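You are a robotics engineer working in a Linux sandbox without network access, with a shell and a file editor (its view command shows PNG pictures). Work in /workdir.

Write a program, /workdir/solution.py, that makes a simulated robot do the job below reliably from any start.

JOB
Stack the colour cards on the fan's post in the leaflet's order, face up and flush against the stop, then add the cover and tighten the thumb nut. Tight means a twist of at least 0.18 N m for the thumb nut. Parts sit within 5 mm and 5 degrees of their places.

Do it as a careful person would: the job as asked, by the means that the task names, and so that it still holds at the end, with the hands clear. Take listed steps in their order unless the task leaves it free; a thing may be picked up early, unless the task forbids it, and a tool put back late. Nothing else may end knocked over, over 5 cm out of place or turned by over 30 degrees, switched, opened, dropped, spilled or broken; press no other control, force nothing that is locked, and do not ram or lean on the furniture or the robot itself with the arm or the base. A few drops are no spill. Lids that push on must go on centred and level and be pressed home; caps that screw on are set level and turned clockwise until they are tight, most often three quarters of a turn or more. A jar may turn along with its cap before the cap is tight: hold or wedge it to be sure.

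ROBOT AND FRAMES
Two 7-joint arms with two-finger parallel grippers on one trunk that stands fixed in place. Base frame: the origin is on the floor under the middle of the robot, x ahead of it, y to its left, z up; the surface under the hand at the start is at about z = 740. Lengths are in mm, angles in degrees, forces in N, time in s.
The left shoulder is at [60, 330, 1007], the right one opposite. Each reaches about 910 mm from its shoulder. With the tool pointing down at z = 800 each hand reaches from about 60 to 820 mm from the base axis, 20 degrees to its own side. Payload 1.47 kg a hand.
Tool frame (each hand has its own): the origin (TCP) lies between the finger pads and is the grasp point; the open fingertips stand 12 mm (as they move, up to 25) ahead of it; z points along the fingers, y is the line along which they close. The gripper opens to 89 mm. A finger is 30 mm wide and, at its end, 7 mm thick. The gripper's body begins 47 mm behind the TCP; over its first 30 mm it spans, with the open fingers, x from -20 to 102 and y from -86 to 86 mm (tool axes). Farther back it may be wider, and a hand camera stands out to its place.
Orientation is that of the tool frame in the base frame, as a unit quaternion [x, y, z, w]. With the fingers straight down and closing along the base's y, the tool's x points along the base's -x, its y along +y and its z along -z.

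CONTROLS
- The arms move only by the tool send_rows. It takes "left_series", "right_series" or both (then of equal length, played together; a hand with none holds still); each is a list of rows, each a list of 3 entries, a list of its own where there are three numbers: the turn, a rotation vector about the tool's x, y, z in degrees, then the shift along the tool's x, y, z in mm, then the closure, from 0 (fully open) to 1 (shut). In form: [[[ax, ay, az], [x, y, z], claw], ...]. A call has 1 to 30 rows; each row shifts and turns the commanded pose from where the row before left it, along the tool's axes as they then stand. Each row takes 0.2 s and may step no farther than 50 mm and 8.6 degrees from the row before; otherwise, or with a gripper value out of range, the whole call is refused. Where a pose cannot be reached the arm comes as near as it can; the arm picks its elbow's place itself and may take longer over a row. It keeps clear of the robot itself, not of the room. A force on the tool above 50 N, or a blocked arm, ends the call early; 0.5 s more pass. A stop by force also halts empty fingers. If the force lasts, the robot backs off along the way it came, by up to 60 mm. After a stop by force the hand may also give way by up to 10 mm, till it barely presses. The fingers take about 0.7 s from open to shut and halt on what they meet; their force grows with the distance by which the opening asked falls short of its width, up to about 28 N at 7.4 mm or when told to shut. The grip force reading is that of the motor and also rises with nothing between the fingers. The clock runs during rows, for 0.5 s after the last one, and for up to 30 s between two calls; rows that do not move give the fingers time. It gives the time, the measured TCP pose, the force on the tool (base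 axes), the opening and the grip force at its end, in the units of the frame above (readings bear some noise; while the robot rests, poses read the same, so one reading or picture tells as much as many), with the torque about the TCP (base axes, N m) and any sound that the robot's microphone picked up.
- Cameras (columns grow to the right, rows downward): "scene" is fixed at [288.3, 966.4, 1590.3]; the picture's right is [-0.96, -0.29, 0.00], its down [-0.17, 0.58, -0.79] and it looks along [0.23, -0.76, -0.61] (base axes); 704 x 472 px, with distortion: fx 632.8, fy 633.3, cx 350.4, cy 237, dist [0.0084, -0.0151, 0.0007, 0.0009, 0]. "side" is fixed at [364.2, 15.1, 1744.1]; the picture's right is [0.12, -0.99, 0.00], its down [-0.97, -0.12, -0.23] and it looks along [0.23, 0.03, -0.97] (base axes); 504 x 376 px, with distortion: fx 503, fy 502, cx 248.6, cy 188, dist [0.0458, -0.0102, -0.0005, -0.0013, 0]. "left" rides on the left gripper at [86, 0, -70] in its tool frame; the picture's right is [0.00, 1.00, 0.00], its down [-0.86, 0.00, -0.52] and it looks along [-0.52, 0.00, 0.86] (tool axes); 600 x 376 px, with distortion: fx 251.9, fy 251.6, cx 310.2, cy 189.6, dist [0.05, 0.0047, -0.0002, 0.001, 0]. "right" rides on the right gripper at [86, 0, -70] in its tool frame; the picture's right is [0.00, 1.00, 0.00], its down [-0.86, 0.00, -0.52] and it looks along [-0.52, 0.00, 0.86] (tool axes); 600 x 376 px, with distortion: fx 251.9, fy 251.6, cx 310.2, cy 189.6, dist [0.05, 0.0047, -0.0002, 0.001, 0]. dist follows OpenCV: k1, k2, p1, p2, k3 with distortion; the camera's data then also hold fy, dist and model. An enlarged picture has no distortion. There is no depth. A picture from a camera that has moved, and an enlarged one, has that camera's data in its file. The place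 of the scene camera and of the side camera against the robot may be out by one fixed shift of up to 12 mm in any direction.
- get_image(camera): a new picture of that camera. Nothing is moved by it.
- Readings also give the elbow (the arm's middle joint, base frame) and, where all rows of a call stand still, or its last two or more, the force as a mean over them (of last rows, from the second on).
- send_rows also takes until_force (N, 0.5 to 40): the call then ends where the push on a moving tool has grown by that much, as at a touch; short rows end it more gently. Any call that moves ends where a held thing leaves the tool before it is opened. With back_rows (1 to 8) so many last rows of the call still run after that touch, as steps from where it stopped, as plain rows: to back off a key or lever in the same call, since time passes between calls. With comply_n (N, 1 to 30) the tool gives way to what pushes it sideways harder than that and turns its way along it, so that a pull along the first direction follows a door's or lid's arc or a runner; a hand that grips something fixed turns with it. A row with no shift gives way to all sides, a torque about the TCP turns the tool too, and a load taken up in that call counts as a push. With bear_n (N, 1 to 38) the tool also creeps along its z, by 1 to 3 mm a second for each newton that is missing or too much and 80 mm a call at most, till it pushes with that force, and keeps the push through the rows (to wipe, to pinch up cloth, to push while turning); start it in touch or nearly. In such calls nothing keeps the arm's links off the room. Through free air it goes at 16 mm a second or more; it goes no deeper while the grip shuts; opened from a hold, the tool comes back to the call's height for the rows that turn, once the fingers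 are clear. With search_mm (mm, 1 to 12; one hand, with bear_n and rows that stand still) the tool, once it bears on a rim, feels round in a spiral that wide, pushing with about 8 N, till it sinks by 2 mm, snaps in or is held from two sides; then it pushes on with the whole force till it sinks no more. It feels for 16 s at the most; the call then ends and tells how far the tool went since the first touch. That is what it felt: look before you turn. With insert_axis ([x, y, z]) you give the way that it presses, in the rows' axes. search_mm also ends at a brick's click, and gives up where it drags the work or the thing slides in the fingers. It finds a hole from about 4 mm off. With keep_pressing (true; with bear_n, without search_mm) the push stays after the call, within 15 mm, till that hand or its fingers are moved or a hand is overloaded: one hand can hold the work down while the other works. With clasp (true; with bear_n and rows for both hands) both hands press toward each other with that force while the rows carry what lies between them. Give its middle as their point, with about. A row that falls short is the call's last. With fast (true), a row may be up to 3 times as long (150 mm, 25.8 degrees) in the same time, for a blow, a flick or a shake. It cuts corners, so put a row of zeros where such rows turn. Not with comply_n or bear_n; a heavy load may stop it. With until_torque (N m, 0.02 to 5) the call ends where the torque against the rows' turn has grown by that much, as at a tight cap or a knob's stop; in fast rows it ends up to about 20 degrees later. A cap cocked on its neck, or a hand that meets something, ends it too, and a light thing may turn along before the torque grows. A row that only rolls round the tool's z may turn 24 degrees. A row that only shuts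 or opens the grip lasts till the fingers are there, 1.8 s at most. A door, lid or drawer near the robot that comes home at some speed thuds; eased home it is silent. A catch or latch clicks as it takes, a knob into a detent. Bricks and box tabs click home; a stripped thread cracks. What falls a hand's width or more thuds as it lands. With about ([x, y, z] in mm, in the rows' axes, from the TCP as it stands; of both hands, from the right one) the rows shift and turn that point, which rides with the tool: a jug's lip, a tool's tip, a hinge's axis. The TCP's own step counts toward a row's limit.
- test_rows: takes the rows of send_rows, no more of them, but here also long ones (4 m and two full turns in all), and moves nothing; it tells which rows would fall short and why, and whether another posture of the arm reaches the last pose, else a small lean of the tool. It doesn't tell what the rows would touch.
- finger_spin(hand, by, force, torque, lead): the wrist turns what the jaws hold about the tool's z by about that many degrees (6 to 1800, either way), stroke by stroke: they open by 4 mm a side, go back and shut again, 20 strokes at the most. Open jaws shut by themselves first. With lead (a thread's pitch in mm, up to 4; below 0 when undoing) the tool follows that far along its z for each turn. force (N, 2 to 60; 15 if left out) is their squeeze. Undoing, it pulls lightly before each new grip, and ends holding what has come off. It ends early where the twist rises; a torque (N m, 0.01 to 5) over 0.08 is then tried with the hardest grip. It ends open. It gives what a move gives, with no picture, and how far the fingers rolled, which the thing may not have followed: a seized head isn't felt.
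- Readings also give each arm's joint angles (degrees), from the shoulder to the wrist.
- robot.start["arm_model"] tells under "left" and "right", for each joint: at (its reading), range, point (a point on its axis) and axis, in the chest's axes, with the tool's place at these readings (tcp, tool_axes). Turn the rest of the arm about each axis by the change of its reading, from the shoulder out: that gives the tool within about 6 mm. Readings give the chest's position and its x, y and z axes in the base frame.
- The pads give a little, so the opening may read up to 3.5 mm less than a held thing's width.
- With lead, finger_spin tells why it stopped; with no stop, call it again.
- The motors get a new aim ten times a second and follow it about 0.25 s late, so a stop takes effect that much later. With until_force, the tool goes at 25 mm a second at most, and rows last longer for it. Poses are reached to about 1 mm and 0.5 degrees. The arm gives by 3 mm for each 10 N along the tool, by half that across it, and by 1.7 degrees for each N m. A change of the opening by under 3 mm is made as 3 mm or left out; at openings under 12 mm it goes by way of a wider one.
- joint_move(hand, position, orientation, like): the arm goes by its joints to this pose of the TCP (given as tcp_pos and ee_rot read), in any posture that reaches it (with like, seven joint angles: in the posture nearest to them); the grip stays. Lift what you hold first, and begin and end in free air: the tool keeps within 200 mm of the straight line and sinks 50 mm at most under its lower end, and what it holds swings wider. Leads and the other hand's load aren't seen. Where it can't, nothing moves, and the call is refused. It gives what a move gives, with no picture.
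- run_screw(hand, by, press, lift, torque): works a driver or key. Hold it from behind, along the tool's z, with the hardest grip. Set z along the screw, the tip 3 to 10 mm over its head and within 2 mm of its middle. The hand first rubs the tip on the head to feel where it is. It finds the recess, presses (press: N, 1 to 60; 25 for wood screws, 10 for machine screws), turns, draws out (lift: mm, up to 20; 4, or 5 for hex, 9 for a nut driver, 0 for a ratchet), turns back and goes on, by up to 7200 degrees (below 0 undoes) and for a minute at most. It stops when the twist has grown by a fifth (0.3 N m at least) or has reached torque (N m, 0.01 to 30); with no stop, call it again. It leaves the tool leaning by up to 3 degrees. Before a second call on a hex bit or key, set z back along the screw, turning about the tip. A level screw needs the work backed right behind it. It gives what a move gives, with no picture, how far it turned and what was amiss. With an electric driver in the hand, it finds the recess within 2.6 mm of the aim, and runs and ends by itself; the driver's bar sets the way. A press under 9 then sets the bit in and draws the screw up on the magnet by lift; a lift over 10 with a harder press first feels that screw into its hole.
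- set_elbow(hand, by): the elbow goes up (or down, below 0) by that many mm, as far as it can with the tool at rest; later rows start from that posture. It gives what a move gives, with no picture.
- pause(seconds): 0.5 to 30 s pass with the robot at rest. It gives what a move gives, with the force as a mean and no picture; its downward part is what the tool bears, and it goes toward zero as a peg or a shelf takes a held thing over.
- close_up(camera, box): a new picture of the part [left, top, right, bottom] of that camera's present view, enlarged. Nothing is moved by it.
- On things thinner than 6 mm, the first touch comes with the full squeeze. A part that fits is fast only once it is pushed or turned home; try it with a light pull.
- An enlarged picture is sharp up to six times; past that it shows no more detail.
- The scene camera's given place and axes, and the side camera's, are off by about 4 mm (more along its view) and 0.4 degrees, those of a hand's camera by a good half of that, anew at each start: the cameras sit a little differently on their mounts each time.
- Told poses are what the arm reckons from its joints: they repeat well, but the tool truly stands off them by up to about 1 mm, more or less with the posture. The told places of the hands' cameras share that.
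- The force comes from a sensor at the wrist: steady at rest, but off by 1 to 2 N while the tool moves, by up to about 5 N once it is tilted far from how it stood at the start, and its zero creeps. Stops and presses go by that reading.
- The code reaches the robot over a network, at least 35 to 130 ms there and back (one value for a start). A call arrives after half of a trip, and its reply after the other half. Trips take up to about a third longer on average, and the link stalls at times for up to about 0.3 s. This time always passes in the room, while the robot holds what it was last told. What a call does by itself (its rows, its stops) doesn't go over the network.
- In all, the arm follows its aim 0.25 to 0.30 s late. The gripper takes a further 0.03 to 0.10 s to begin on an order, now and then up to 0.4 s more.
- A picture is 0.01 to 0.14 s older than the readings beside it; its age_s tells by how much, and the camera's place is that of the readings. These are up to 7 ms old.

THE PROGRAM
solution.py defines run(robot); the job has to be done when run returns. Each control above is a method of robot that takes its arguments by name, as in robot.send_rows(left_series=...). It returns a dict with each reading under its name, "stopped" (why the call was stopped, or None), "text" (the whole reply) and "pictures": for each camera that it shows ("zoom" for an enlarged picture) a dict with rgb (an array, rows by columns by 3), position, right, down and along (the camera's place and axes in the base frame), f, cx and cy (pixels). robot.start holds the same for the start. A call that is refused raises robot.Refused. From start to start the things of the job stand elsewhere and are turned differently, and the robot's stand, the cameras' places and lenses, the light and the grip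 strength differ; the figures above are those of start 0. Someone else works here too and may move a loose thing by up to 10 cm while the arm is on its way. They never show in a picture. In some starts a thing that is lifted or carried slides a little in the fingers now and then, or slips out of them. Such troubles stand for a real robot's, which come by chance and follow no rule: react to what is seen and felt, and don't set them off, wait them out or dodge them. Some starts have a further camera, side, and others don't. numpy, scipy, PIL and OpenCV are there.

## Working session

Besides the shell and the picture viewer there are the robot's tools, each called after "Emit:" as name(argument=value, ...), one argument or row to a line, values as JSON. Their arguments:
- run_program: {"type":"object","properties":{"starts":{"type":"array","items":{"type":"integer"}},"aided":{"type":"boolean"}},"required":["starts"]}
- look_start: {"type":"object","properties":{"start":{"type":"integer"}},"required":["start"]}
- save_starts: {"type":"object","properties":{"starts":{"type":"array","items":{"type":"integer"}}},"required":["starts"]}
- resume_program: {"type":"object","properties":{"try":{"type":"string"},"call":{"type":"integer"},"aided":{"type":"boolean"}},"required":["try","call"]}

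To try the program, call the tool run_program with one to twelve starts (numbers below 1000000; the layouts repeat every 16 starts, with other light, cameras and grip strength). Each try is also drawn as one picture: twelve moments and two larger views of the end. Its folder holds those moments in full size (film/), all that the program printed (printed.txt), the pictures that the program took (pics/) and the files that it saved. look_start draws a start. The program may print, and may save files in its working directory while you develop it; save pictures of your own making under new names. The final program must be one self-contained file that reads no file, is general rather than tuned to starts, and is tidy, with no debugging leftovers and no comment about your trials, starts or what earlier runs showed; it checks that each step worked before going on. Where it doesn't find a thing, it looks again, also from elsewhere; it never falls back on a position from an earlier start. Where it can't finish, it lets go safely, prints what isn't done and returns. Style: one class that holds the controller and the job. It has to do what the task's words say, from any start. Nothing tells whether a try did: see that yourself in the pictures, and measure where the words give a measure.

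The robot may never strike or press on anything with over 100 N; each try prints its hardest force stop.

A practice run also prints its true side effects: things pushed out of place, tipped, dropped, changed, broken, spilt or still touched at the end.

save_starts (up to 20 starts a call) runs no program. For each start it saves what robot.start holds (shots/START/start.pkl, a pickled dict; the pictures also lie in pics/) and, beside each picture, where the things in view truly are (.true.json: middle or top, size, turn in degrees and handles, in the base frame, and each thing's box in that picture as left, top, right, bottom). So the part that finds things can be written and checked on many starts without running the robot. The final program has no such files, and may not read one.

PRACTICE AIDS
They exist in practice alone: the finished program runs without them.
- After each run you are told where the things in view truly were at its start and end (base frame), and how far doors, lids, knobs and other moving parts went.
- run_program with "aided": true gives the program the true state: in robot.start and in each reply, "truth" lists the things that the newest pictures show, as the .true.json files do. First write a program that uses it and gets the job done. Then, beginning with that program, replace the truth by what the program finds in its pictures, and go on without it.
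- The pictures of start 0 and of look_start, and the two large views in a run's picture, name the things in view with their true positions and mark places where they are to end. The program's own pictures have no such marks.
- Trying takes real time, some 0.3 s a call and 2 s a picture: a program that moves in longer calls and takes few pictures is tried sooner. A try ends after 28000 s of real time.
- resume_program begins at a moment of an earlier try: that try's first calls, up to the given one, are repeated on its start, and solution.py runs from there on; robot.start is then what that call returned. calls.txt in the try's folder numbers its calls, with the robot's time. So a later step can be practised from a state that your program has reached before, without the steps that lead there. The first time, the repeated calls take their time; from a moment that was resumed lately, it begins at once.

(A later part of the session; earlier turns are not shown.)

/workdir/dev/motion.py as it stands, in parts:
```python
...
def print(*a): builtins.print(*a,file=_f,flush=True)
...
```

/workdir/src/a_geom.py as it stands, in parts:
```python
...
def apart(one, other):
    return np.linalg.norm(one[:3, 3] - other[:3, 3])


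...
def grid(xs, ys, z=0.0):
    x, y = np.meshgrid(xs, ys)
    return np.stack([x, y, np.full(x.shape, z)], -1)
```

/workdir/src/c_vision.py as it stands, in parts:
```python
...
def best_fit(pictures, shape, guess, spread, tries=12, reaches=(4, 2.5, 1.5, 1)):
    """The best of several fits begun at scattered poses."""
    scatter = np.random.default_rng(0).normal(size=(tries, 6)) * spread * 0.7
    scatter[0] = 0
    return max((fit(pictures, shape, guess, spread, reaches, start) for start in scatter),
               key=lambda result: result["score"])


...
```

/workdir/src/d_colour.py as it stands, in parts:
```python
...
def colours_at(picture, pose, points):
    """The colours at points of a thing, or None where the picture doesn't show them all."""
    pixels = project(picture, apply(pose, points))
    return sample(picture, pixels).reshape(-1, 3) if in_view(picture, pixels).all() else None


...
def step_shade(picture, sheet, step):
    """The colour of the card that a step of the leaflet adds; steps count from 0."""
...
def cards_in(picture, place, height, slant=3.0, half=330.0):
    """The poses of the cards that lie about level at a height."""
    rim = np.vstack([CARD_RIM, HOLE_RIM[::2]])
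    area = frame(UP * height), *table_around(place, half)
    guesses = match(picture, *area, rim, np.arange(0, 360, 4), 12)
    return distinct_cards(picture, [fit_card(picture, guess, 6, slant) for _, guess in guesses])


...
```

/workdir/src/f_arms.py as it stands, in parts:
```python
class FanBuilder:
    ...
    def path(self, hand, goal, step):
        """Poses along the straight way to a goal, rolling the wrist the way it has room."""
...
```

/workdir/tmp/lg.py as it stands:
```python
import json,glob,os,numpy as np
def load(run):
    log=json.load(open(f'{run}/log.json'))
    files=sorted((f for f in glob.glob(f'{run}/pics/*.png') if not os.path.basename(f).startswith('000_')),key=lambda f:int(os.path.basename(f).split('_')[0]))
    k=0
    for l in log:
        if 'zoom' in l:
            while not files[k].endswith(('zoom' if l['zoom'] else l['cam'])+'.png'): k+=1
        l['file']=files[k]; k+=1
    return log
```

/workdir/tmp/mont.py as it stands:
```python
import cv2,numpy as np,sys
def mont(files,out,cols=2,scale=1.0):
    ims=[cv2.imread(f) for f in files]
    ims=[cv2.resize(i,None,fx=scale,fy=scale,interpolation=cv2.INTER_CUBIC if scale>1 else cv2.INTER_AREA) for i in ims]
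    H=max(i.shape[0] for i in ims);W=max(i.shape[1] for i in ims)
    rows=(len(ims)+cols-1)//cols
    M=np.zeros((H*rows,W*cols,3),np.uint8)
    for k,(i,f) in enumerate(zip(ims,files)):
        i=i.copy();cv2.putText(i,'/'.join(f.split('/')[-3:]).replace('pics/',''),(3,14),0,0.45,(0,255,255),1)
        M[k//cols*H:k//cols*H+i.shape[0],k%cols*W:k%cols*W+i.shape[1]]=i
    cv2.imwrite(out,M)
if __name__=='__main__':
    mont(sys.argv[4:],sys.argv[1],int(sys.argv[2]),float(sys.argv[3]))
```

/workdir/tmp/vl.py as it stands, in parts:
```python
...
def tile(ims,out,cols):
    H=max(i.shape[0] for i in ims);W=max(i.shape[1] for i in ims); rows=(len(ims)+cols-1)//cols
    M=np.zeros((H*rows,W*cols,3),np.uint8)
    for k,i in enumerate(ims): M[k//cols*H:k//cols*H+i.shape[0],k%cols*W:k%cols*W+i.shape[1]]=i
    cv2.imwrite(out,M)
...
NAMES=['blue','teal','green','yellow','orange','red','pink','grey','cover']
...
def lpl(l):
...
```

```bash
cd /workdir; grep -n "held thing left" runs/028_start5[01]/out.txt | cut -c1-200; for s in 62 51; do grep -v "^ *#\|best_fit\|stray_cards\|fit_card\|fit_nut\|spot_nut\|nut_grip" runs/028_start$s/out.txt | awk '/^fetch_nut \[/{f=1} f' | grep "lay_nut \[\|DROP\|take_nut\|start_nut \[" | cut -c1-150; python3 - <<E
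import json,numpy as np
np.set_printoptions(precision=0,suppress=True,linewidth=200)
L=[json.loads(l) for l in open('runs/028_start$s/elbows.txt')]
prev=False
for i,l in enumerate(L):
    odd=l[5][5]<15 or abs(l[5][4])>90
    if odd or prev: print(l[0],l[1],l[2],np.array(l[3]),np.array(l[5]))
    prev=odd
E
done | head -90
```

```text
runs/028_start50/out.txt:437:  ! 756.0 left at <533.1 83.9 786.1 h-44.7 t130.2> aim <533.1 83.6 786.6 h-45.0 t130.0> op 12.1 F [-0.2, 0.4, -0.2] stopped in row 3 (left hand): the held thing left the t
runs/028_start50/out.txt:438:  ! 756.6 left at <533.2 83.8 785.0 h-44.8 t130.0> aim <533.1 83.6 761.6 h-45.0 t130.0> op 12.1 F [-0.3, 0.8, 1.4] stopped in row 1 (left hand): the held thing left the to
runs/028_start51/out.txt:367:  ! 518.6 left at <442.4 23.2 798.6 h-45.1 t147.9> aim <442.7 23.3 798.8 h-45.0 t147.6> op 11.5 F [0.5, 0.0, 0.0] stopped in row 3 (left hand): the held thing left the too
 take_nut[left <469.1 -12.3 771.4 h170.5 t180.0>] -> <-6.9 0.2 18.2 h90.1 t89.4>
 lay_nut [left <-6.9 0.2 18.2 h90.1 t89.4>] t=915
 take_nut[left <539.0 25.1 779.8 h90.0 t180.0>] -> <-0.0 -0.4 19.2 h0.3 t179.5>
 start_nut [left <-0.0 -0.4 19.2 h0.3 t179.5>] t=965
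  ** DROP 9 at 1/3 <570.0 29.3 852.3 h89.8 t179.8> TRUE nut [546.0, 24.0, 759.0] y-22.0 t0
 take_nut[left <546.9 23.8 780.2 h90.0 t180.0>] -> <-0.3 -0.3 18.7 h-89.8 t179.6>
 start_nut [left <-0.3 -0.3 18.7 h-89.8 t179.6>] t=993
513 send_rows 920.5 [ 311.  433. 1129.] [-33.  64.  83. 133.  50. -46. -98.]
514 send_rows 921.6 [ 330.  432. 1082.] [-31.  73.  76. 133.  38. -49. -95.]
515 send_rows 924.0 [ 333.  431. 1067.] [-30.  75.  74. 132.  36. -50. -95.]
516 send_rows 924.9 [ 333.  431. 1067.] [-30.  75.  74. 132.  36. -50. -95.]
517 send_rows 926.1 [ 310.  431. 1133.] [-33.  63.  82. 133.  50. -45. -96.]
518 set_elbow 928.1 [ 235.  329. 1248.] [-11.  28.  39. 141.  -7. -30. -20.]
519 send_rows 933.5 [ 191.  363. 1272.] [-19.  17.  11.  97. 176. -67. -96.]
520 pause 934.5 [ 192.  364. 1272.] [-19.  17.  11.  96. 176. -67. -96.]
521 joint_move 938.9 [  53.  326. 1305.] [-12. -12.   2. 131.   1.  61.  80.]
 take_nut[left <370.8 -24.1 769.3 h174.6 t180.0>] -> <-7.0 -0.0 18.0 h-93.8 t147.6>
 lay_nut [left <-7.0 -0.0 18.0 h-93.8 t147.6>] t=512
 take_nut[left <444.3 22.3 779.4 h89.4 t180.0>] -> <0.2 -0.1 19.3 h89.7 t179.5>
 start_nut [left <0.2 -0.1 19.3 h89.7 t179.5>] t=554
  ** DROP 9 at 1/3 <473.2 27.3 853.5 h89.6 t179.9> TRUE nut [412.0, 25.0, 759.0] y64.0 t180
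 take_nut[left <412.5 33.3 780.5 h89.4 t160.0>] -> <-0.2 -0.4 25.3 h-90.6 t20.0>
 lay_nut [left <-0.2 -0.4 25.3 h-90.6 t20.0>] t=585
 take_nut[left <439.4 27.1 782.5 h-46.0 t180.0>] -> <7.4 0.1 18.4 h90.1 t89.7>
 lay_nut [left <7.4 0.1 18.4 h90.1 t89.7>] t=638
 take_nut[left <438.6 30.3 779.9 h89.4 t180.0>] -> <-0.5 0.0 18.8 h89.6 t179.1>
 start_nut [left <-0.5 0.0 18.8 h89.6 t179.1>] t=689
369 send_rows 517.0 [ 125.  283. 1294.] [ 16.   6.  31. 144.  56.  -4. -56.]
370 send_rows 518.6 [ 223.  308. 1255.] [ -8.  27.  58. 141.  64. -23. -73.]
371 send_rows 519.9 [ 228.  309. 1252.] [ -8.  28.  58. 141.  63. -24. -73.]
372 send_rows 521.1 [ 228.  309. 1252.] [ -8.  28.  58. 141.  63. -24. -73.]
373 send_rows 522.3 [ 120.  279. 1294.] [ 28.   5.  19. 144.  55.  -3. -55.]
374 send_rows 527.5 [  97.  310. 1302.] [ 55.  -2. -21. 116.  -1.  66. 124.]
403 send_rows 592.3 [ 162.  135. 1207.] [ 72.  40. -41. 157. -17. -80.  24.]
404 send_rows 593.5 [ 192.   98. 1138.] [ 66.  55. -33. 150. -10. -88.  26.]
405 send_rows 595.6 [ 198.   93. 1124.] [ 66.  58. -32. 148.  -8. -89.  25.]
406 send_rows 596.6 [ 198.   93. 1124.] [ 66.  58. -32. 148.  -8. -89.  25.]
407 send_rows 598.0 [ 162.  135. 1208.] [ 71.  40. -41. 157. -17. -80.  23.]
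408 send_rows 603.8 [ 227.  240. 1236.] [ 24.  30.  17.  74. 171. -78. -50.]
412 send_rows 612.1 [ 192.  367. 1271.] [-21.  18.  14.  96. 176. -67. -96.]
413 joint_move 617.8 [  53.  324. 1305.] [-15. -12.   4. 130.   1.  61.  80.]
423 send_rows 639.8 [ 240.  380. 1239.] [-31.  35.  75. 158.  26. -45. -48.]
424 send_rows 640.9 [ 306.  371. 1170.] [-20.  51.  59. 154.  17. -56. -53.]
425 send_rows 642.4 [ 310.  370. 1164.] [-19.  52.  58. 154.  16. -57. -53.]
426 send_rows 643.4 [ 310.  370. 1164.] [-19.  52.  58. 154.  16. -57. -53.]
427 send_rows 644.5 [ 238.  379. 1241.] [-31.  34.  75. 158.  26. -44. -48.]
428 set_elbow 645.9 [ 186.  315. 1276.] [-11.  17.  47. 160.   0. -41. -16.]
429 send_rows 651.2 [ 244.  258. 1230.] [ 12.  33.  38.  74. 160. -79. -41.]
433 send_rows 661.2 [ 191.  384. 1269.] [-33.  19.  30.  96. 170. -67. -90.]
434 pause 662.2 [ 191.  384. 1269.] [-33.  19.  30.  96. 170. -67. -90.]
435 joint_move 666.9 [  55.  323. 1305.] [-16. -12.   6. 130.   1.  61.  79.]
```

```bash
cd /workdir; cat > tmp/col.py <<'E'
import sys; sys.path.insert(0,'/workdir/tmp')
from vl import *
import re
np.set_printoptions(precision=3)
W,O=[],[]
for r in sorted(glob.glob('/workdir/runs/0[12]*_start*')):
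    try:
        st=pickle.load(open(r+'/state_prepare_0.pkl','rb')); L=load(r)
    except Exception as e: continue
    if st.get('sheet') is None: continue
    ls=[l for l in L if l['tag']=='leaflet_views']
    sh=[[] for _ in range(9)]
    for l in ls:
        p=lpl(l)
        res=best_fit([p],sheet_edges,st['sheet'],(4,4,6,1,1,1),3,(10,6,3,2))
        for k in range(9):
            s=step_shade(p,res['pose'],k+1)
            if s is not None: sh[k].append(s)
    w=np.array([np.median(s,0) for s in sh]); o=np.array([c['shade'] for c in st['cards']])
    W.append(w);O.append(o)
pickle.dump((W,O),open('/workdir/tmp/col.pkl','wb'))
W=np.array(W);O=np.array(O); print(len(W))
for k in range(9): print(NAMES[k],W[:,k].mean(0),W[:,k].std(0),O[:,k].mean(0),O[:,k].std(0))
for w,o in zip(W,O):
    c=((w[:,None]-o[None])**2).sum(-1)
    sw=sorted((c[i,j]+c[j,i]-c[i,i]-c[j,j],NAMES[i],NAMES[j]) for i in range(9) for j in range(i))
    print('%.4f %s-%s %.4f %s-%s'%(*sw[0],*sw[1]),end=' | ')
E
python3 tmp/col.py
```

```text
42
blue [-0.021 -0.089  0.088] [0.006 0.019 0.012] [-0.038 -0.132  0.104] [0.005 0.014 0.013]
teal [-0.119 -0.065  0.104] [0.015 0.009 0.009] [-0.149 -0.091  0.126] [0.005 0.007 0.005]
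green [-0.086  0.088  0.103] [0.008 0.009 0.009] [-0.087  0.087  0.13 ] [0.007 0.007 0.014]
yellow [0.058 0.223 0.149] [0.006 0.017 0.006] [0.048 0.233 0.164] [0.004 0.006 0.005]
orange [0.188 0.219 0.121] [0.014 0.018 0.008] [0.167 0.216 0.136] [0.004 0.005 0.005]
red [0.261 0.16  0.088] [0.021 0.014 0.01 ] [0.244 0.151 0.114] [0.01  0.008 0.013]
pink [0.093 0.037 0.169] [0.006 0.003 0.004] [0.076 0.02  0.192] [0.004 0.004 0.005]
grey [-0.004 -0.001  0.131] [0.002 0.002 0.006] [ 0.    -0.002  0.175] [0.005 0.01  0.02 ]
cover [0.006 0.018 0.182] [0.001 0.002 0.004] [0.001 0.004 0.245] [0.001 0.002 0.002]
0.0059 cover-grey 0.0144 cover-pink | 0.0074 cover-grey 0.0143 cover-pink | 0.0101 cover-grey 0.0150 cover-pink | 0.0048 cover-grey 0.0141 grey-pink | 0.0072 cover-grey 0.0150 cover-pink | 0.0043 cover-grey 0.0127 grey-pink | 0.0089 cover-grey 0.0144 cover-pink | 0.0094 cover-grey 0.0156 cover-pink | 0.0084 cover-grey 0.0147 cover-pink | 0.0106 cover-grey 0.0148 cover-pink | 0.0098 cover-grey 0.0157 cover-pink | 0.0076 cover-grey 0.0153 cover-pink | 0.0093 cover-grey 0.0147 cover-pink | 0.0088 cover-grey 0.0149 cover-pink | 0.0090 cover-grey 0.0144 cover-pink | 0.0048 cover-grey 0.0141 grey-pink | 0.0034 cover-grey 0.0138 grey-pink | 0.0041 cover-grey 0.0125 grey-pink | 0.0092 cover-grey 0.0147 cover-pink | 0.0075 cover-grey 0.0153 cover-pink | 0.0071 cover-grey 0.0150 cover-pink | 0.0071 cover-grey 0.0147 cover-pink | 0.0093 cover-grey 0.0172 cover-pink | 0.0101 cover-grey 0.0157 cover-pink | 0.0065 cover-grey 0.0102 cover-pink | 0.0046 cover-grey 0.0154 cover-pink | 0.0102 cover-grey 0.0144 cover-pink | 0.0085 cover-grey 0.0147 cover-pink | 0.0075 cover-grey 0.0160 cover-pink | 0.0080 cover-grey 0.0139 cover-pink | 0.0087 cover-grey 0.0160 cover-pink | 0.0102 cover-grey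 0.0148 cover-pink | 0.0050 cover-grey 0.0169 cover-pink | 0.0084 cover-grey 0.0142 cover-pink | 0.0087 cover-grey 0.0148 cover-pink | 0.0032 cover-grey 0.0141 grey-pink | 0.0079 cover-grey 0.0151 cover-pink | 0.0104 cover-grey 0.0175 cover-pink | 0.0066 cover-grey 0.0174 cover-pink | 0.0033 cover-grey 0.0138 cover-pink | 0.0032 cover-grey 0.0142 cover-pink | 0.0054 cover-grey 0.0124 grey-pink | 
```

```bash
cd /workdir; cat > tmp/col2.py <<'E'
import sys; sys.path.insert(0,'/workdir/tmp')
from vl import *
np.set_printoptions(precision=3)
ims=[]
for s in (62,61,53):
    r='/workdir/runs/028_start%d'%s
    st=pickle.load(open(r+'/state_prepare_0.pkl','rb')); L=load(r)
    print(s,np.array(st['cards'][7]['shades']),np.array(st['cards'][8]['shades'])[:,2])
    ls=[l for l in L if l['tag']=='look_down' and l['stacked']==0][:6]
    for l in ls:
        p=lpl(l); P=[q for q in cards_in(p,st['cards'][7]['pose'][:3,3],763,0,120) if apart(q,st['cards'][7]['pose'])<25]
        if P:
            along = np.arange(-128, -100, 2.0)
            c=colours_at(p,P[0],grid(along,[-16,-14.5,14.5,16],2)); w=colours_at(p,P[0],grid(along,np.arange(-7,8,1.0),2))
            if c is not None:
                print('  ',l['cam'],np.median(c,0),np.percentile(w,85,axis=0)); 
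                if len(ims)<4 and s!=53: ims.append(cv2.imread(l['file']))
tile(ims,'/workdir/tmp/four.png',2)
E
python3 tmp/col2.py
```

```text
62 [[-0.013 -0.016  0.223]
 [-0.001 -0.001  0.249]
 [-0.007 -0.012  0.206]] [0.25  0.246 0.242]
   right [215.575 228.672 235.892] [253.732 254.734 254.542]
   left [251.8   253.611 253.97 ] [254.333 254.597 254.652]
   left [226.954 227.727 230.525] [245.175 246.525 248.043]
   right [196.726 209.123 215.835] [246.357 254.456 254.687]
61 [[-0.001  0.01   0.191]
 [-0.002  0.006  0.23 ]] [0.241 0.243]
   right [186.696 186.245 177.169] [241.148 239.884 237.094]
   left [234.36  236.144 229.441] [253.739 253.842 253.272]
   left [235.354 235.811 228.558] [254.464 254.136 253.174]
53 [[0.    0.01  0.193]
 [0.002 0.009 0.232]] [0.244 0.245]
   right [181.461 187.026 182.062] [232.739 240.107 242.157]
   left [226.444 225.653 219.585] [240.341 241.058 241.666]
   left [213.529 211.17  204.367] [227.571 228.079 227.887]
   left [215.627 214.576 208.802] [230.767 231.352 231.799]
   right [168.082 173.023 168.029] [215.539 222.332 225.078]
```

View /workdir/tmp/four.png

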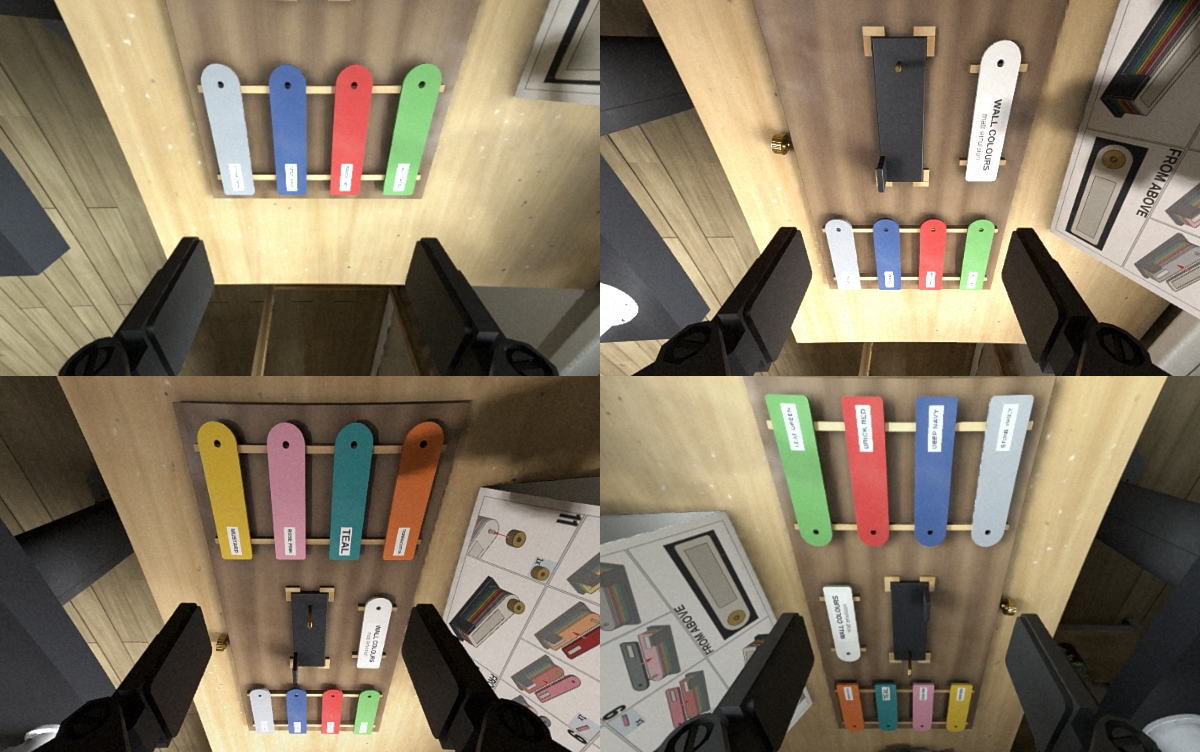

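```bash
cd /workdir && ls && wc -l src/*.py
```

```text
__pycache__
build.sh
dev
elbows.txt
out.txt
pics
runs
shots
solution.py
src
start0
tmp
  135 src/a_geom.py
  102 src/b_shapes.py
  135 src/c_vision.py
  187 src/d_colour.py
  249 src/f_arms.py
  685 src/g_job.py
 1493 total
```

```bash
cd /workdir && cat src/a_geom.py src/b_shapes.py src/c_vision.py
```

```text
import itertools

import cv2
import numpy as np
from scipy.optimize import linear_sum_assignment
from scipy.spatial.transform import Rotation

UP = np.array([0.0, 0.0, 1.0])
SIDES = {"left": 1.0, "right": -1.0}
TABLE = 740.0
FULL_OPENING = 88.7
EASY_SPAN = 638.0
CARD_COUNT = 9
STOP_GAP = 1.5
TWIST = 0.25
NUDGES = ((0, 0), (0, 0), (1.4, 0), (-1.4, 0), (0, 1.4), (0, -1.4), (0, 0), (0, 0))


# Geometry. A pose is a 4 x 4 matrix; lengths are in mm and angles in degrees.

def frame(shift=(0, 0, 0), turn=(0, 0, 0)):
    pose = np.eye(4)
    pose[:3, :3] = Rotation.from_rotvec(np.array(turn, float), degrees=True).as_matrix()
    pose[:3, 3] = shift
    return pose


def turn_of(pose):
    return Rotation.from_matrix(pose[:3, :3]).as_rotvec(degrees=True)


def inverse(pose):
    return np.linalg.inv(pose)


def apply(pose, points):
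    return np.asarray(points, float) @ pose[:3, :3].T + pose[:3, 3]


def wrap(angle):
    return (angle + 180.0) % 360.0 - 180.0


def heading(pose):
    return np.degrees(np.arctan2(pose[1, 0], pose[0, 0]))


def tilt(pose):
    return np.degrees(np.arccos(np.clip(pose[2, 2], -1.0, 1.0)))


def unit(vector):
    return vector / np.linalg.norm(vector)


def apart(one, other):
    return np.linalg.norm(one[:3, 3] - other[:3, 3])


def level(pose):
    return frame(pose[:3, 3], UP * heading(pose))


def raised(pose, by):
    return frame(UP * by) @ pose


def tool(position, yaw, lean=0.0):
    """A hand pointing down, its x along yaw; a positive lean points the fingers that way too."""
    return frame(position, UP * yaw) @ frame(turn=(0, -lean, 0)) @ frame(turn=(180, 0, 0))


def unrolled(pose):
    """A hand's pose, turned so that the fingers close along a level line."""
    return tool(pose[:3, 3], heading(pose), np.degrees(np.arcsin(pose[2, 0])))


def tip_reach(opening):
    """How far the fingertips stand ahead of the TCP."""
    return np.interp(opening, [24, 38, 46, 56, 70, 88.7], [24.8, 24.4, 23.5, 21.8, 18.5, 12.0])


def card_grip(back, lean=0.0):
    """A hand's pose in a card's frame: back from the hole, with the fingertips well past the card."""
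    tips = tool((-back, 0, -8.5 + 14 * np.sin(np.radians(abs(lean)))), 0, lean)
    return tips @ frame(-UP * tip_reach(40))


def finger_points(opening):
    """For each finger, points in the tool frame that fill it."""
    tip = tip_reach(opening)
    slices = [(tip, 8), (0, 14), (-20, 26), (-47, 42)]
    return [np.array([(x, side * (opening / 2 + out), z) for z, thick in slices
                      for x in np.arange(-15, 16, 5) for out in np.linspace(0, thick, 4)])
            for side in (1, -1)]


def project(picture, points):
    """The pixels at which base-frame points appear; far outside for points behind the camera."""
    axes = np.array([picture["right"], picture["down"], picture["along"]])
    seen = (np.asarray(points, float) - picture["position"]) @ axes.T
    depth = np.maximum(seen[..., 2], 1e-3)
    x, y = seen[..., 0] / depth, seen[..., 1] / depth
    k1, k2, p1, p2, k3 = picture.get("dist", np.zeros(5))
    x, y = np.clip(x, -4, 4), np.clip(y, -4, 4)
    r2 = np.minimum(x * x + y * y, 2.5)
    gain = 1 + r2 * (k1 + r2 * (k2 + r2 * k3))
    u = x * gain + 2 * p1 * x * y + p2 * (r2 + 2 * x * x)
    v = y * gain + 2 * p2 * x * y + p1 * (r2 + 2 * y * y)
    return np.stack([picture["cx"] + picture["f"] * u,
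                     picture["cy"] + picture.get("fy", picture["f"]) * v], -1)


def in_view(picture, pixels, margin=2):
    """Which pixels lie inside the picture and clear of the fingers."""
    rows, columns = picture["rgb"].shape[:2]
    inside = ((pixels >= margin) & (pixels <= [columns - 1 - margin, rows - 1 - margin])).all(-1)
    if "fingers" in picture:
        whole = np.where(inside[..., None], pixels, 0).astype(int)
        inside &= picture["fingers"][whole[..., 1], whole[..., 0]] == 0
    return inside


def sample(picture, pixels):
    """The slightly smoothed colours at a table of pixels."""
    if "smooth" not in picture:
        picture["smooth"] = cv2.GaussianBlur(picture["rgb"].astype(np.float32), (0, 0), 0.6)
    return cv2.remap(picture["smooth"], pixels.astype(np.float32), None, cv2.INTER_LINEAR,
                     borderMode=cv2.BORDER_REPLICATE)


def grid(xs, ys, z=0.0):
    x, y = np.meshgrid(xs, ys)
    return np.stack([x, y, np.full(x.shape, z)], -1)


# The things' shapes. Each function takes the camera's place in the thing's own frame and gives
# the edges that show from there, as rows of: point, direction, number of the feature, and the
# depth of a wall under the edge, whose foot may show more clearly than the edge itself.

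def line(start, end, feature=0, step=4.0):
    start, end = np.array(start, float), np.array(end, float)
    length = np.linalg.norm(end - start)
    count = max(2, round(length / step))
    points = start + np.outer((np.arange(count) + 0.5) / count, end - start)
    return np.c_[points, np.tile((end - start) / length, (count, 1)), np.tile((feature, 0), (count, 1))]


def arc(radius, z, count, feature=0, start=0.0, end=360.0):
    angle = np.radians(start + (end - start) * (np.arange(count) + 0.5) / count)
    cos, sin, way = np.cos(angle), np.sin(angle), np.sign(end - start)
    return np.c_[radius * cos, radius * sin, np.full(count, z), -way * sin, way * cos,
                 np.tile((0, feature, 0), (count, 1))]


def polygon(corners, z, feature=0, step=4.0):
    ends = zip(corners, corners[1:] + corners[:1])
    return np.vstack([line((*a, z), (*b, z), feature, step) for a, b in ends])


def facing(edges, eye):
    """Which walls under these edges face the camera; the material lies left of an edge."""
    return np.einsum("ij,ij->i", np.cross(edges[:, 3:6], UP), eye - edges[:, :3]) > 0


def slab(rim, depth, eye):
    return np.c_[rim[:, :7], depth * facing(rim, eye)]


POST_HEIGHT = 46.0
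STOP_THICKNESS = 7.0
CARD_RIM = np.vstack([
    line((-136, -20, 2), (0, -20, 2)), line((0, 20, 2), (-136, 20, 2)),
    arc(19.9, 2, 24, 1, -90, 90), line((-140, 16, 2), (-140, -16, 2), 2, 3.0)])
HOLE_RIM = arc(3.45, 2, 24, 3)
PLATE_RIM = polygon([(-144, -28), (24, -28), (24, 28), (-144, 28)], 0)


def card_edges(eye):
    """A card; the origin is the middle of its hole and x points to its round end."""
    return np.vstack([slab(CARD_RIM, 4.0, eye), HOLE_RIM])


def flanks(radius, low, high, eye, feature, step):
    """The two straight edges of an upright cylinder; none when it is seen from above."""
    away = np.hypot(eye[0], eye[1])
    if away < 0.25 * abs(eye[2] - high) or away < 2 * radius:
        return np.zeros((0, 8))
    angles = np.arctan2(eye[1], eye[0]) + np.array([-1, 1]) * np.arccos(radius / away)
    return np.vstack([line((x, y, low), (x, y, high), feature, step)
                      for x, y in radius * np.c_[np.cos(angles), np.sin(angles)]])


def post_edges(eye):
    """The top of the post; the origin is where it stands on the fan's back."""
    return np.vstack([arc(2.97, POST_HEIGHT - 1.5, 24), flanks(2.97, 38, POST_HEIGHT - 2, eye, 0, 1.0),
                      arc(2.0, POST_HEIGHT, 20, 1)])


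def fan_edges(eye):
    post = post_edges(eye)
    post[:, 6] = 1
    return np.vstack([slab(PLATE_RIM, 6.0, eye), post])


NUT_RIMS = arc(12.8, 5.5, 40), arc(12.8, -5.5, 40)
NUT_COLLAR = np.vstack([arc(8.0, -8.5, 32, 2), arc(8.0, -5.5, 32, 2)])
NUT_HOLES = arc(3.6, 5.5, 20, 1), arc(3.6, -8.5, 20, 1)
NUT_PLAN = np.vstack([arc(12.8, 0, 36), arc(3.6, 0, 8)])


def nut_edges(eye):
    """The thumb nut; the origin is the middle of its knurled head, and the collar is below it."""
    top, bottom = NUT_RIMS
    collar = np.vstack([NUT_COLLAR[facing(NUT_COLLAR, eye)], flanks(8, -8.5, -5.5, eye, 2, 1.0)])
    if eye[2] > -5.5:
        points = collar[:, :3]
        past = points + (eye - points) * (-5.5 - points[:, 2:]) / (eye[2] - points[:, 2:])
        collar = collar[np.hypot(past[:, 0], past[:, 1]) > 13.2]
    parts = [top[facing(top, eye) | (eye[2] > 5.5)], bottom[facing(bottom, eye) | (eye[2] < -5.5)],
             flanks(12.8, -5, 5, eye, 0, 2.0), collar]
    if abs(eye[2]) > 0.3 * np.linalg.norm(eye):
        parts.append(NUT_HOLES[int(eye[2] < 0)])
    return np.vstack(parts)


# The leaflet is an A3 sheet that leans back on the table; its steps fill a grid of five columns.
SHEET_LEAN = 60.0
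STEP_LEFT, STEP_WIDTH, STEP_TOPS = -200.0, 80.4, (267.5, 181.5)
SHEET_RIM = np.vstack([
    polygon([(-210, 0), (210, 0), (210, 297), (-210, 297)], 0, 0, 8.0),
    polygon([(47.6, 20.2), (194, 20.2), (194, 69.4), (47.6, 69.4)], 0, 1)])


def sheet_edges(eye):
    return SHEET_RIM


# Finding shapes in pictures.

def contrast(change, colour):
    """A colour change relative to the colour, counting hue above brightness to discount shadows."""
    relative = change / (colour + 20.0)
    return relative - 0.6 * relative.mean(-1, keepdims=True)


def trace(picture, edges, pose, reach):
    """Seeks the picture's edge within reach (mm) across each edge of a shape."""
    kept, walls = np.arange(len(edges)), np.flatnonzero(edges[:, 7])
    edges = np.vstack([edges, edges[walls] - np.outer(edges[walls, 7], np.eye(8)[2])])
    points = apply(pose, edges[:, :3])
    pixels = project(picture, points)
    along = project(picture, apply(pose, edges[:, :3] + 0.2 * edges[:, 3:6])) - pixels
    along /= np.linalg.norm(along, axis=1, keepdims=True) + 1e-9
    across = along[:, ::-1] * [1, -1]
    scale = picture["f"] / np.maximum((points - picture["position"]) @ picture["along"], 1.0)
    pitch = max(0.5, np.median(scale) / 12)
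    half = max(3, round(min(reach * np.median(scale) / pitch, 40)))
    offsets = np.arange(-half - 4, half + 5) * pitch
    lines = pixels[:, None] + offsets[:, None] * across[:, None]
    profile = sum(sample(picture, lines + 2 * pitch * k * along[:, None]) for k in (-1, 0, 1)) / 3
    change = profile[:, 4:] - profile[:, :-4]
    strength = np.linalg.norm(contrast(change, (profile[:, 4:] + profile[:, :-4]) / 2), axis=-1)
    size = np.linalg.norm(change, axis=-1)
    peak = (size[:, 2:-2] >= size[:, 1:-3]) & (size[:, 2:-2] >= size[:, 3:-1])
    nearness = np.exp(-(np.arange(-half, half + 1) / half) ** 2)
    merit = peak * np.minimum(strength[:, 2:-2], 0.35) * nearness
    best = merit.argmax(1) + 2
    row = np.arange(len(edges))
    before, at, after = (size[row, best + k] for k in (-1, 0, 1))
    fine = np.clip(0.5 * (after - before) / np.maximum(2 * at - before - after, 1e-6), -1, 1)
    found = pixels + ((best + fine - half - 2) * pitch)[:, None] * across
    weight = np.clip(strength[row, best] / 0.04 - 0.5, 0, 1) * peak[row, best - 2]
    feet = np.arange(len(kept), len(edges))
    kept[walls] = np.where(merit[feet].max(1) > merit[walls].max(1), feet, walls)
    seen = kept[in_view(picture, pixels[kept], 4)]
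    noise = np.hypot(0.5, 0.2 * scale)
    return {"points": edges[seen, :3], "feature": edges[seen, 6], "found": found[seen],
            "across": across[seen] / noise[seen, None], "weight": weight[seen],
            "slack": (reach * scale / noise)[seen]}


def misfit(pictures, traces, pose):
    return np.concatenate([
        np.einsum("ij,ij->i", project(p, apply(pose, t["points"])) - t["found"], t["across"])
        for p, t in zip(pictures, traces)])


def fit(pictures, shape, guess, spread, reaches, change=np.zeros(6)):
    """Lays a shape on the pictures' edges. spread is the guess's doubt along and about its axes.

    Gives the pose, the share of each feature that lies on an edge and the share in view."""
    spread = np.array(spread, float)

    def moved(by):
        return guess @ frame(by[:3], by[3:])

    for reach in reaches:
        pose = moved(change)
        shapes = [shape(apply(inverse(pose), p["position"])) for p in pictures]
        traces = [trace(p, edges, pose, reach) for p, edges in zip(pictures, shapes)]
        weight, slack, feature = (np.concatenate([t[key] for t in traces])
                                  for key in ("weight", "slack", "feature"))
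        error = misfit(pictures, traces, pose)
        slopes = np.stack([(misfit(pictures, traces, moved(change + step)) - error) / 0.01
                           for step in np.eye(6) * 0.01], 1)
        step = np.zeros(6)
        for share in (0.6, 0.4, 0.25, 0.15, 0.15):
            trust = weight / (1 + ((error + slopes @ step) / np.maximum(share * slack, 1)) ** 2) ** 2
            normal = 0.2 * (slopes.T * trust)
            step = np.linalg.solve(normal @ slopes + np.diag(spread ** -2.0),
                                   -normal @ error - change / spread ** 2)
        change = change + step
    hit = weight * (np.abs(error + slopes @ step) < 1.5)
    support = np.array([hit[feature == k].sum() / max(4, (feature == k).sum()) for k in range(4)])
    share = len(hit) / sum(map(len, shapes))
    score = hit.sum() / max(len(hit), 1) * share ** 0.3 - 0.004 * np.sum((change / spread) ** 2)
    return {"pose": moved(change), "support": support, "in view": share, "score": score}


def best_fit(pictures, shape, guess, spread, tries=12, reaches=(4, 2.5, 1.5, 1)):
    """The best of several fits begun at scattered poses."""
    scatter = np.random.default_rng(0).normal(size=(tries, 6)) * spread * 0.7
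    scatter[0] = 0
    return max((fit(pictures, shape, guess, spread, reaches, start) for start in scatter),
               key=lambda result: result["score"])


def plan_view(picture, plane, xs, ys):
    """The picture as it lies on a plane, and where on it the camera sees."""
    pixels = project(picture, apply(plane, grid(xs, ys)))
    return sample(picture, pixels), in_view(picture, pixels)


def edge_field(colours, seen):
    """Edge directions as complex numbers of twice the angle, of length 1 at a clear edge."""
    colours = cv2.GaussianBlur(colours, (0, 0), 0.6)
    dx, dy = (contrast(cv2.Sobel(colours, cv2.CV_32F, *order) / 4, colours)
              for order in ((1, 0), (0, 1)))
    field = ((dx + 1j * dy) ** 2).sum(-1)
    inner = cv2.erode(seen.astype(np.uint8), np.ones((5, 5), np.uint8))
    return inner * field / (np.abs(field) + 0.06 ** 2)


def match(picture, plane, xs, ys, rim, angles, count):
    """The poses on a plane at which a flat shape best lies on edges, as (score, pose)."""
    field = edge_field(*plan_view(picture, plane, xs, ys))
    parts = [cv2.GaussianBlur(part.astype(np.float32), (0, 0), 0.8)
             for part in (field.real, field.imag)]
    step = xs[1] - xs[0]
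    middle = (rim[:, :3].max(0) + rim[:, :3].min(0)) / 2
    half = int(np.linalg.norm(rim[:, :3] - middle, axis=1).max() / step) + 2
    scores = []
    for angle in angles:
        turned = frame(turn=UP * angle)
        cells = np.round(apply(turned, rim[:, :3] - middle)[:, :2] / step).astype(int) + half
        twice = -(apply(turned, rim[:, 3:6]) @ [1, 1j, 0]) ** 2 / len(rim)
        score = 0
        for part, values in zip(parts, (twice.real, twice.imag)):
            kernel = np.zeros((2 * half + 1, 2 * half + 1), np.float32)
            np.add.at(kernel, (cells[:, 1], cells[:, 0]), values)
            score = score + cv2.filter2D(part, -1, kernel, borderType=cv2.BORDER_CONSTANT)
        scores.append(score)
    best, which = np.max(scores, 0), np.argmax(scores, 0)
    found = []
    for _ in range(count):
        row, column = np.unravel_index(best.argmax(), best.shape)
        pose = frame((xs[column], ys[row], 0), UP * angles[which[row, column]])
        found.append((best[row, column], plane @ pose @ frame(-middle)))
        cv2.circle(best, (int(column), int(row)), int(24 / step), -1.0, -1)
    return found
```

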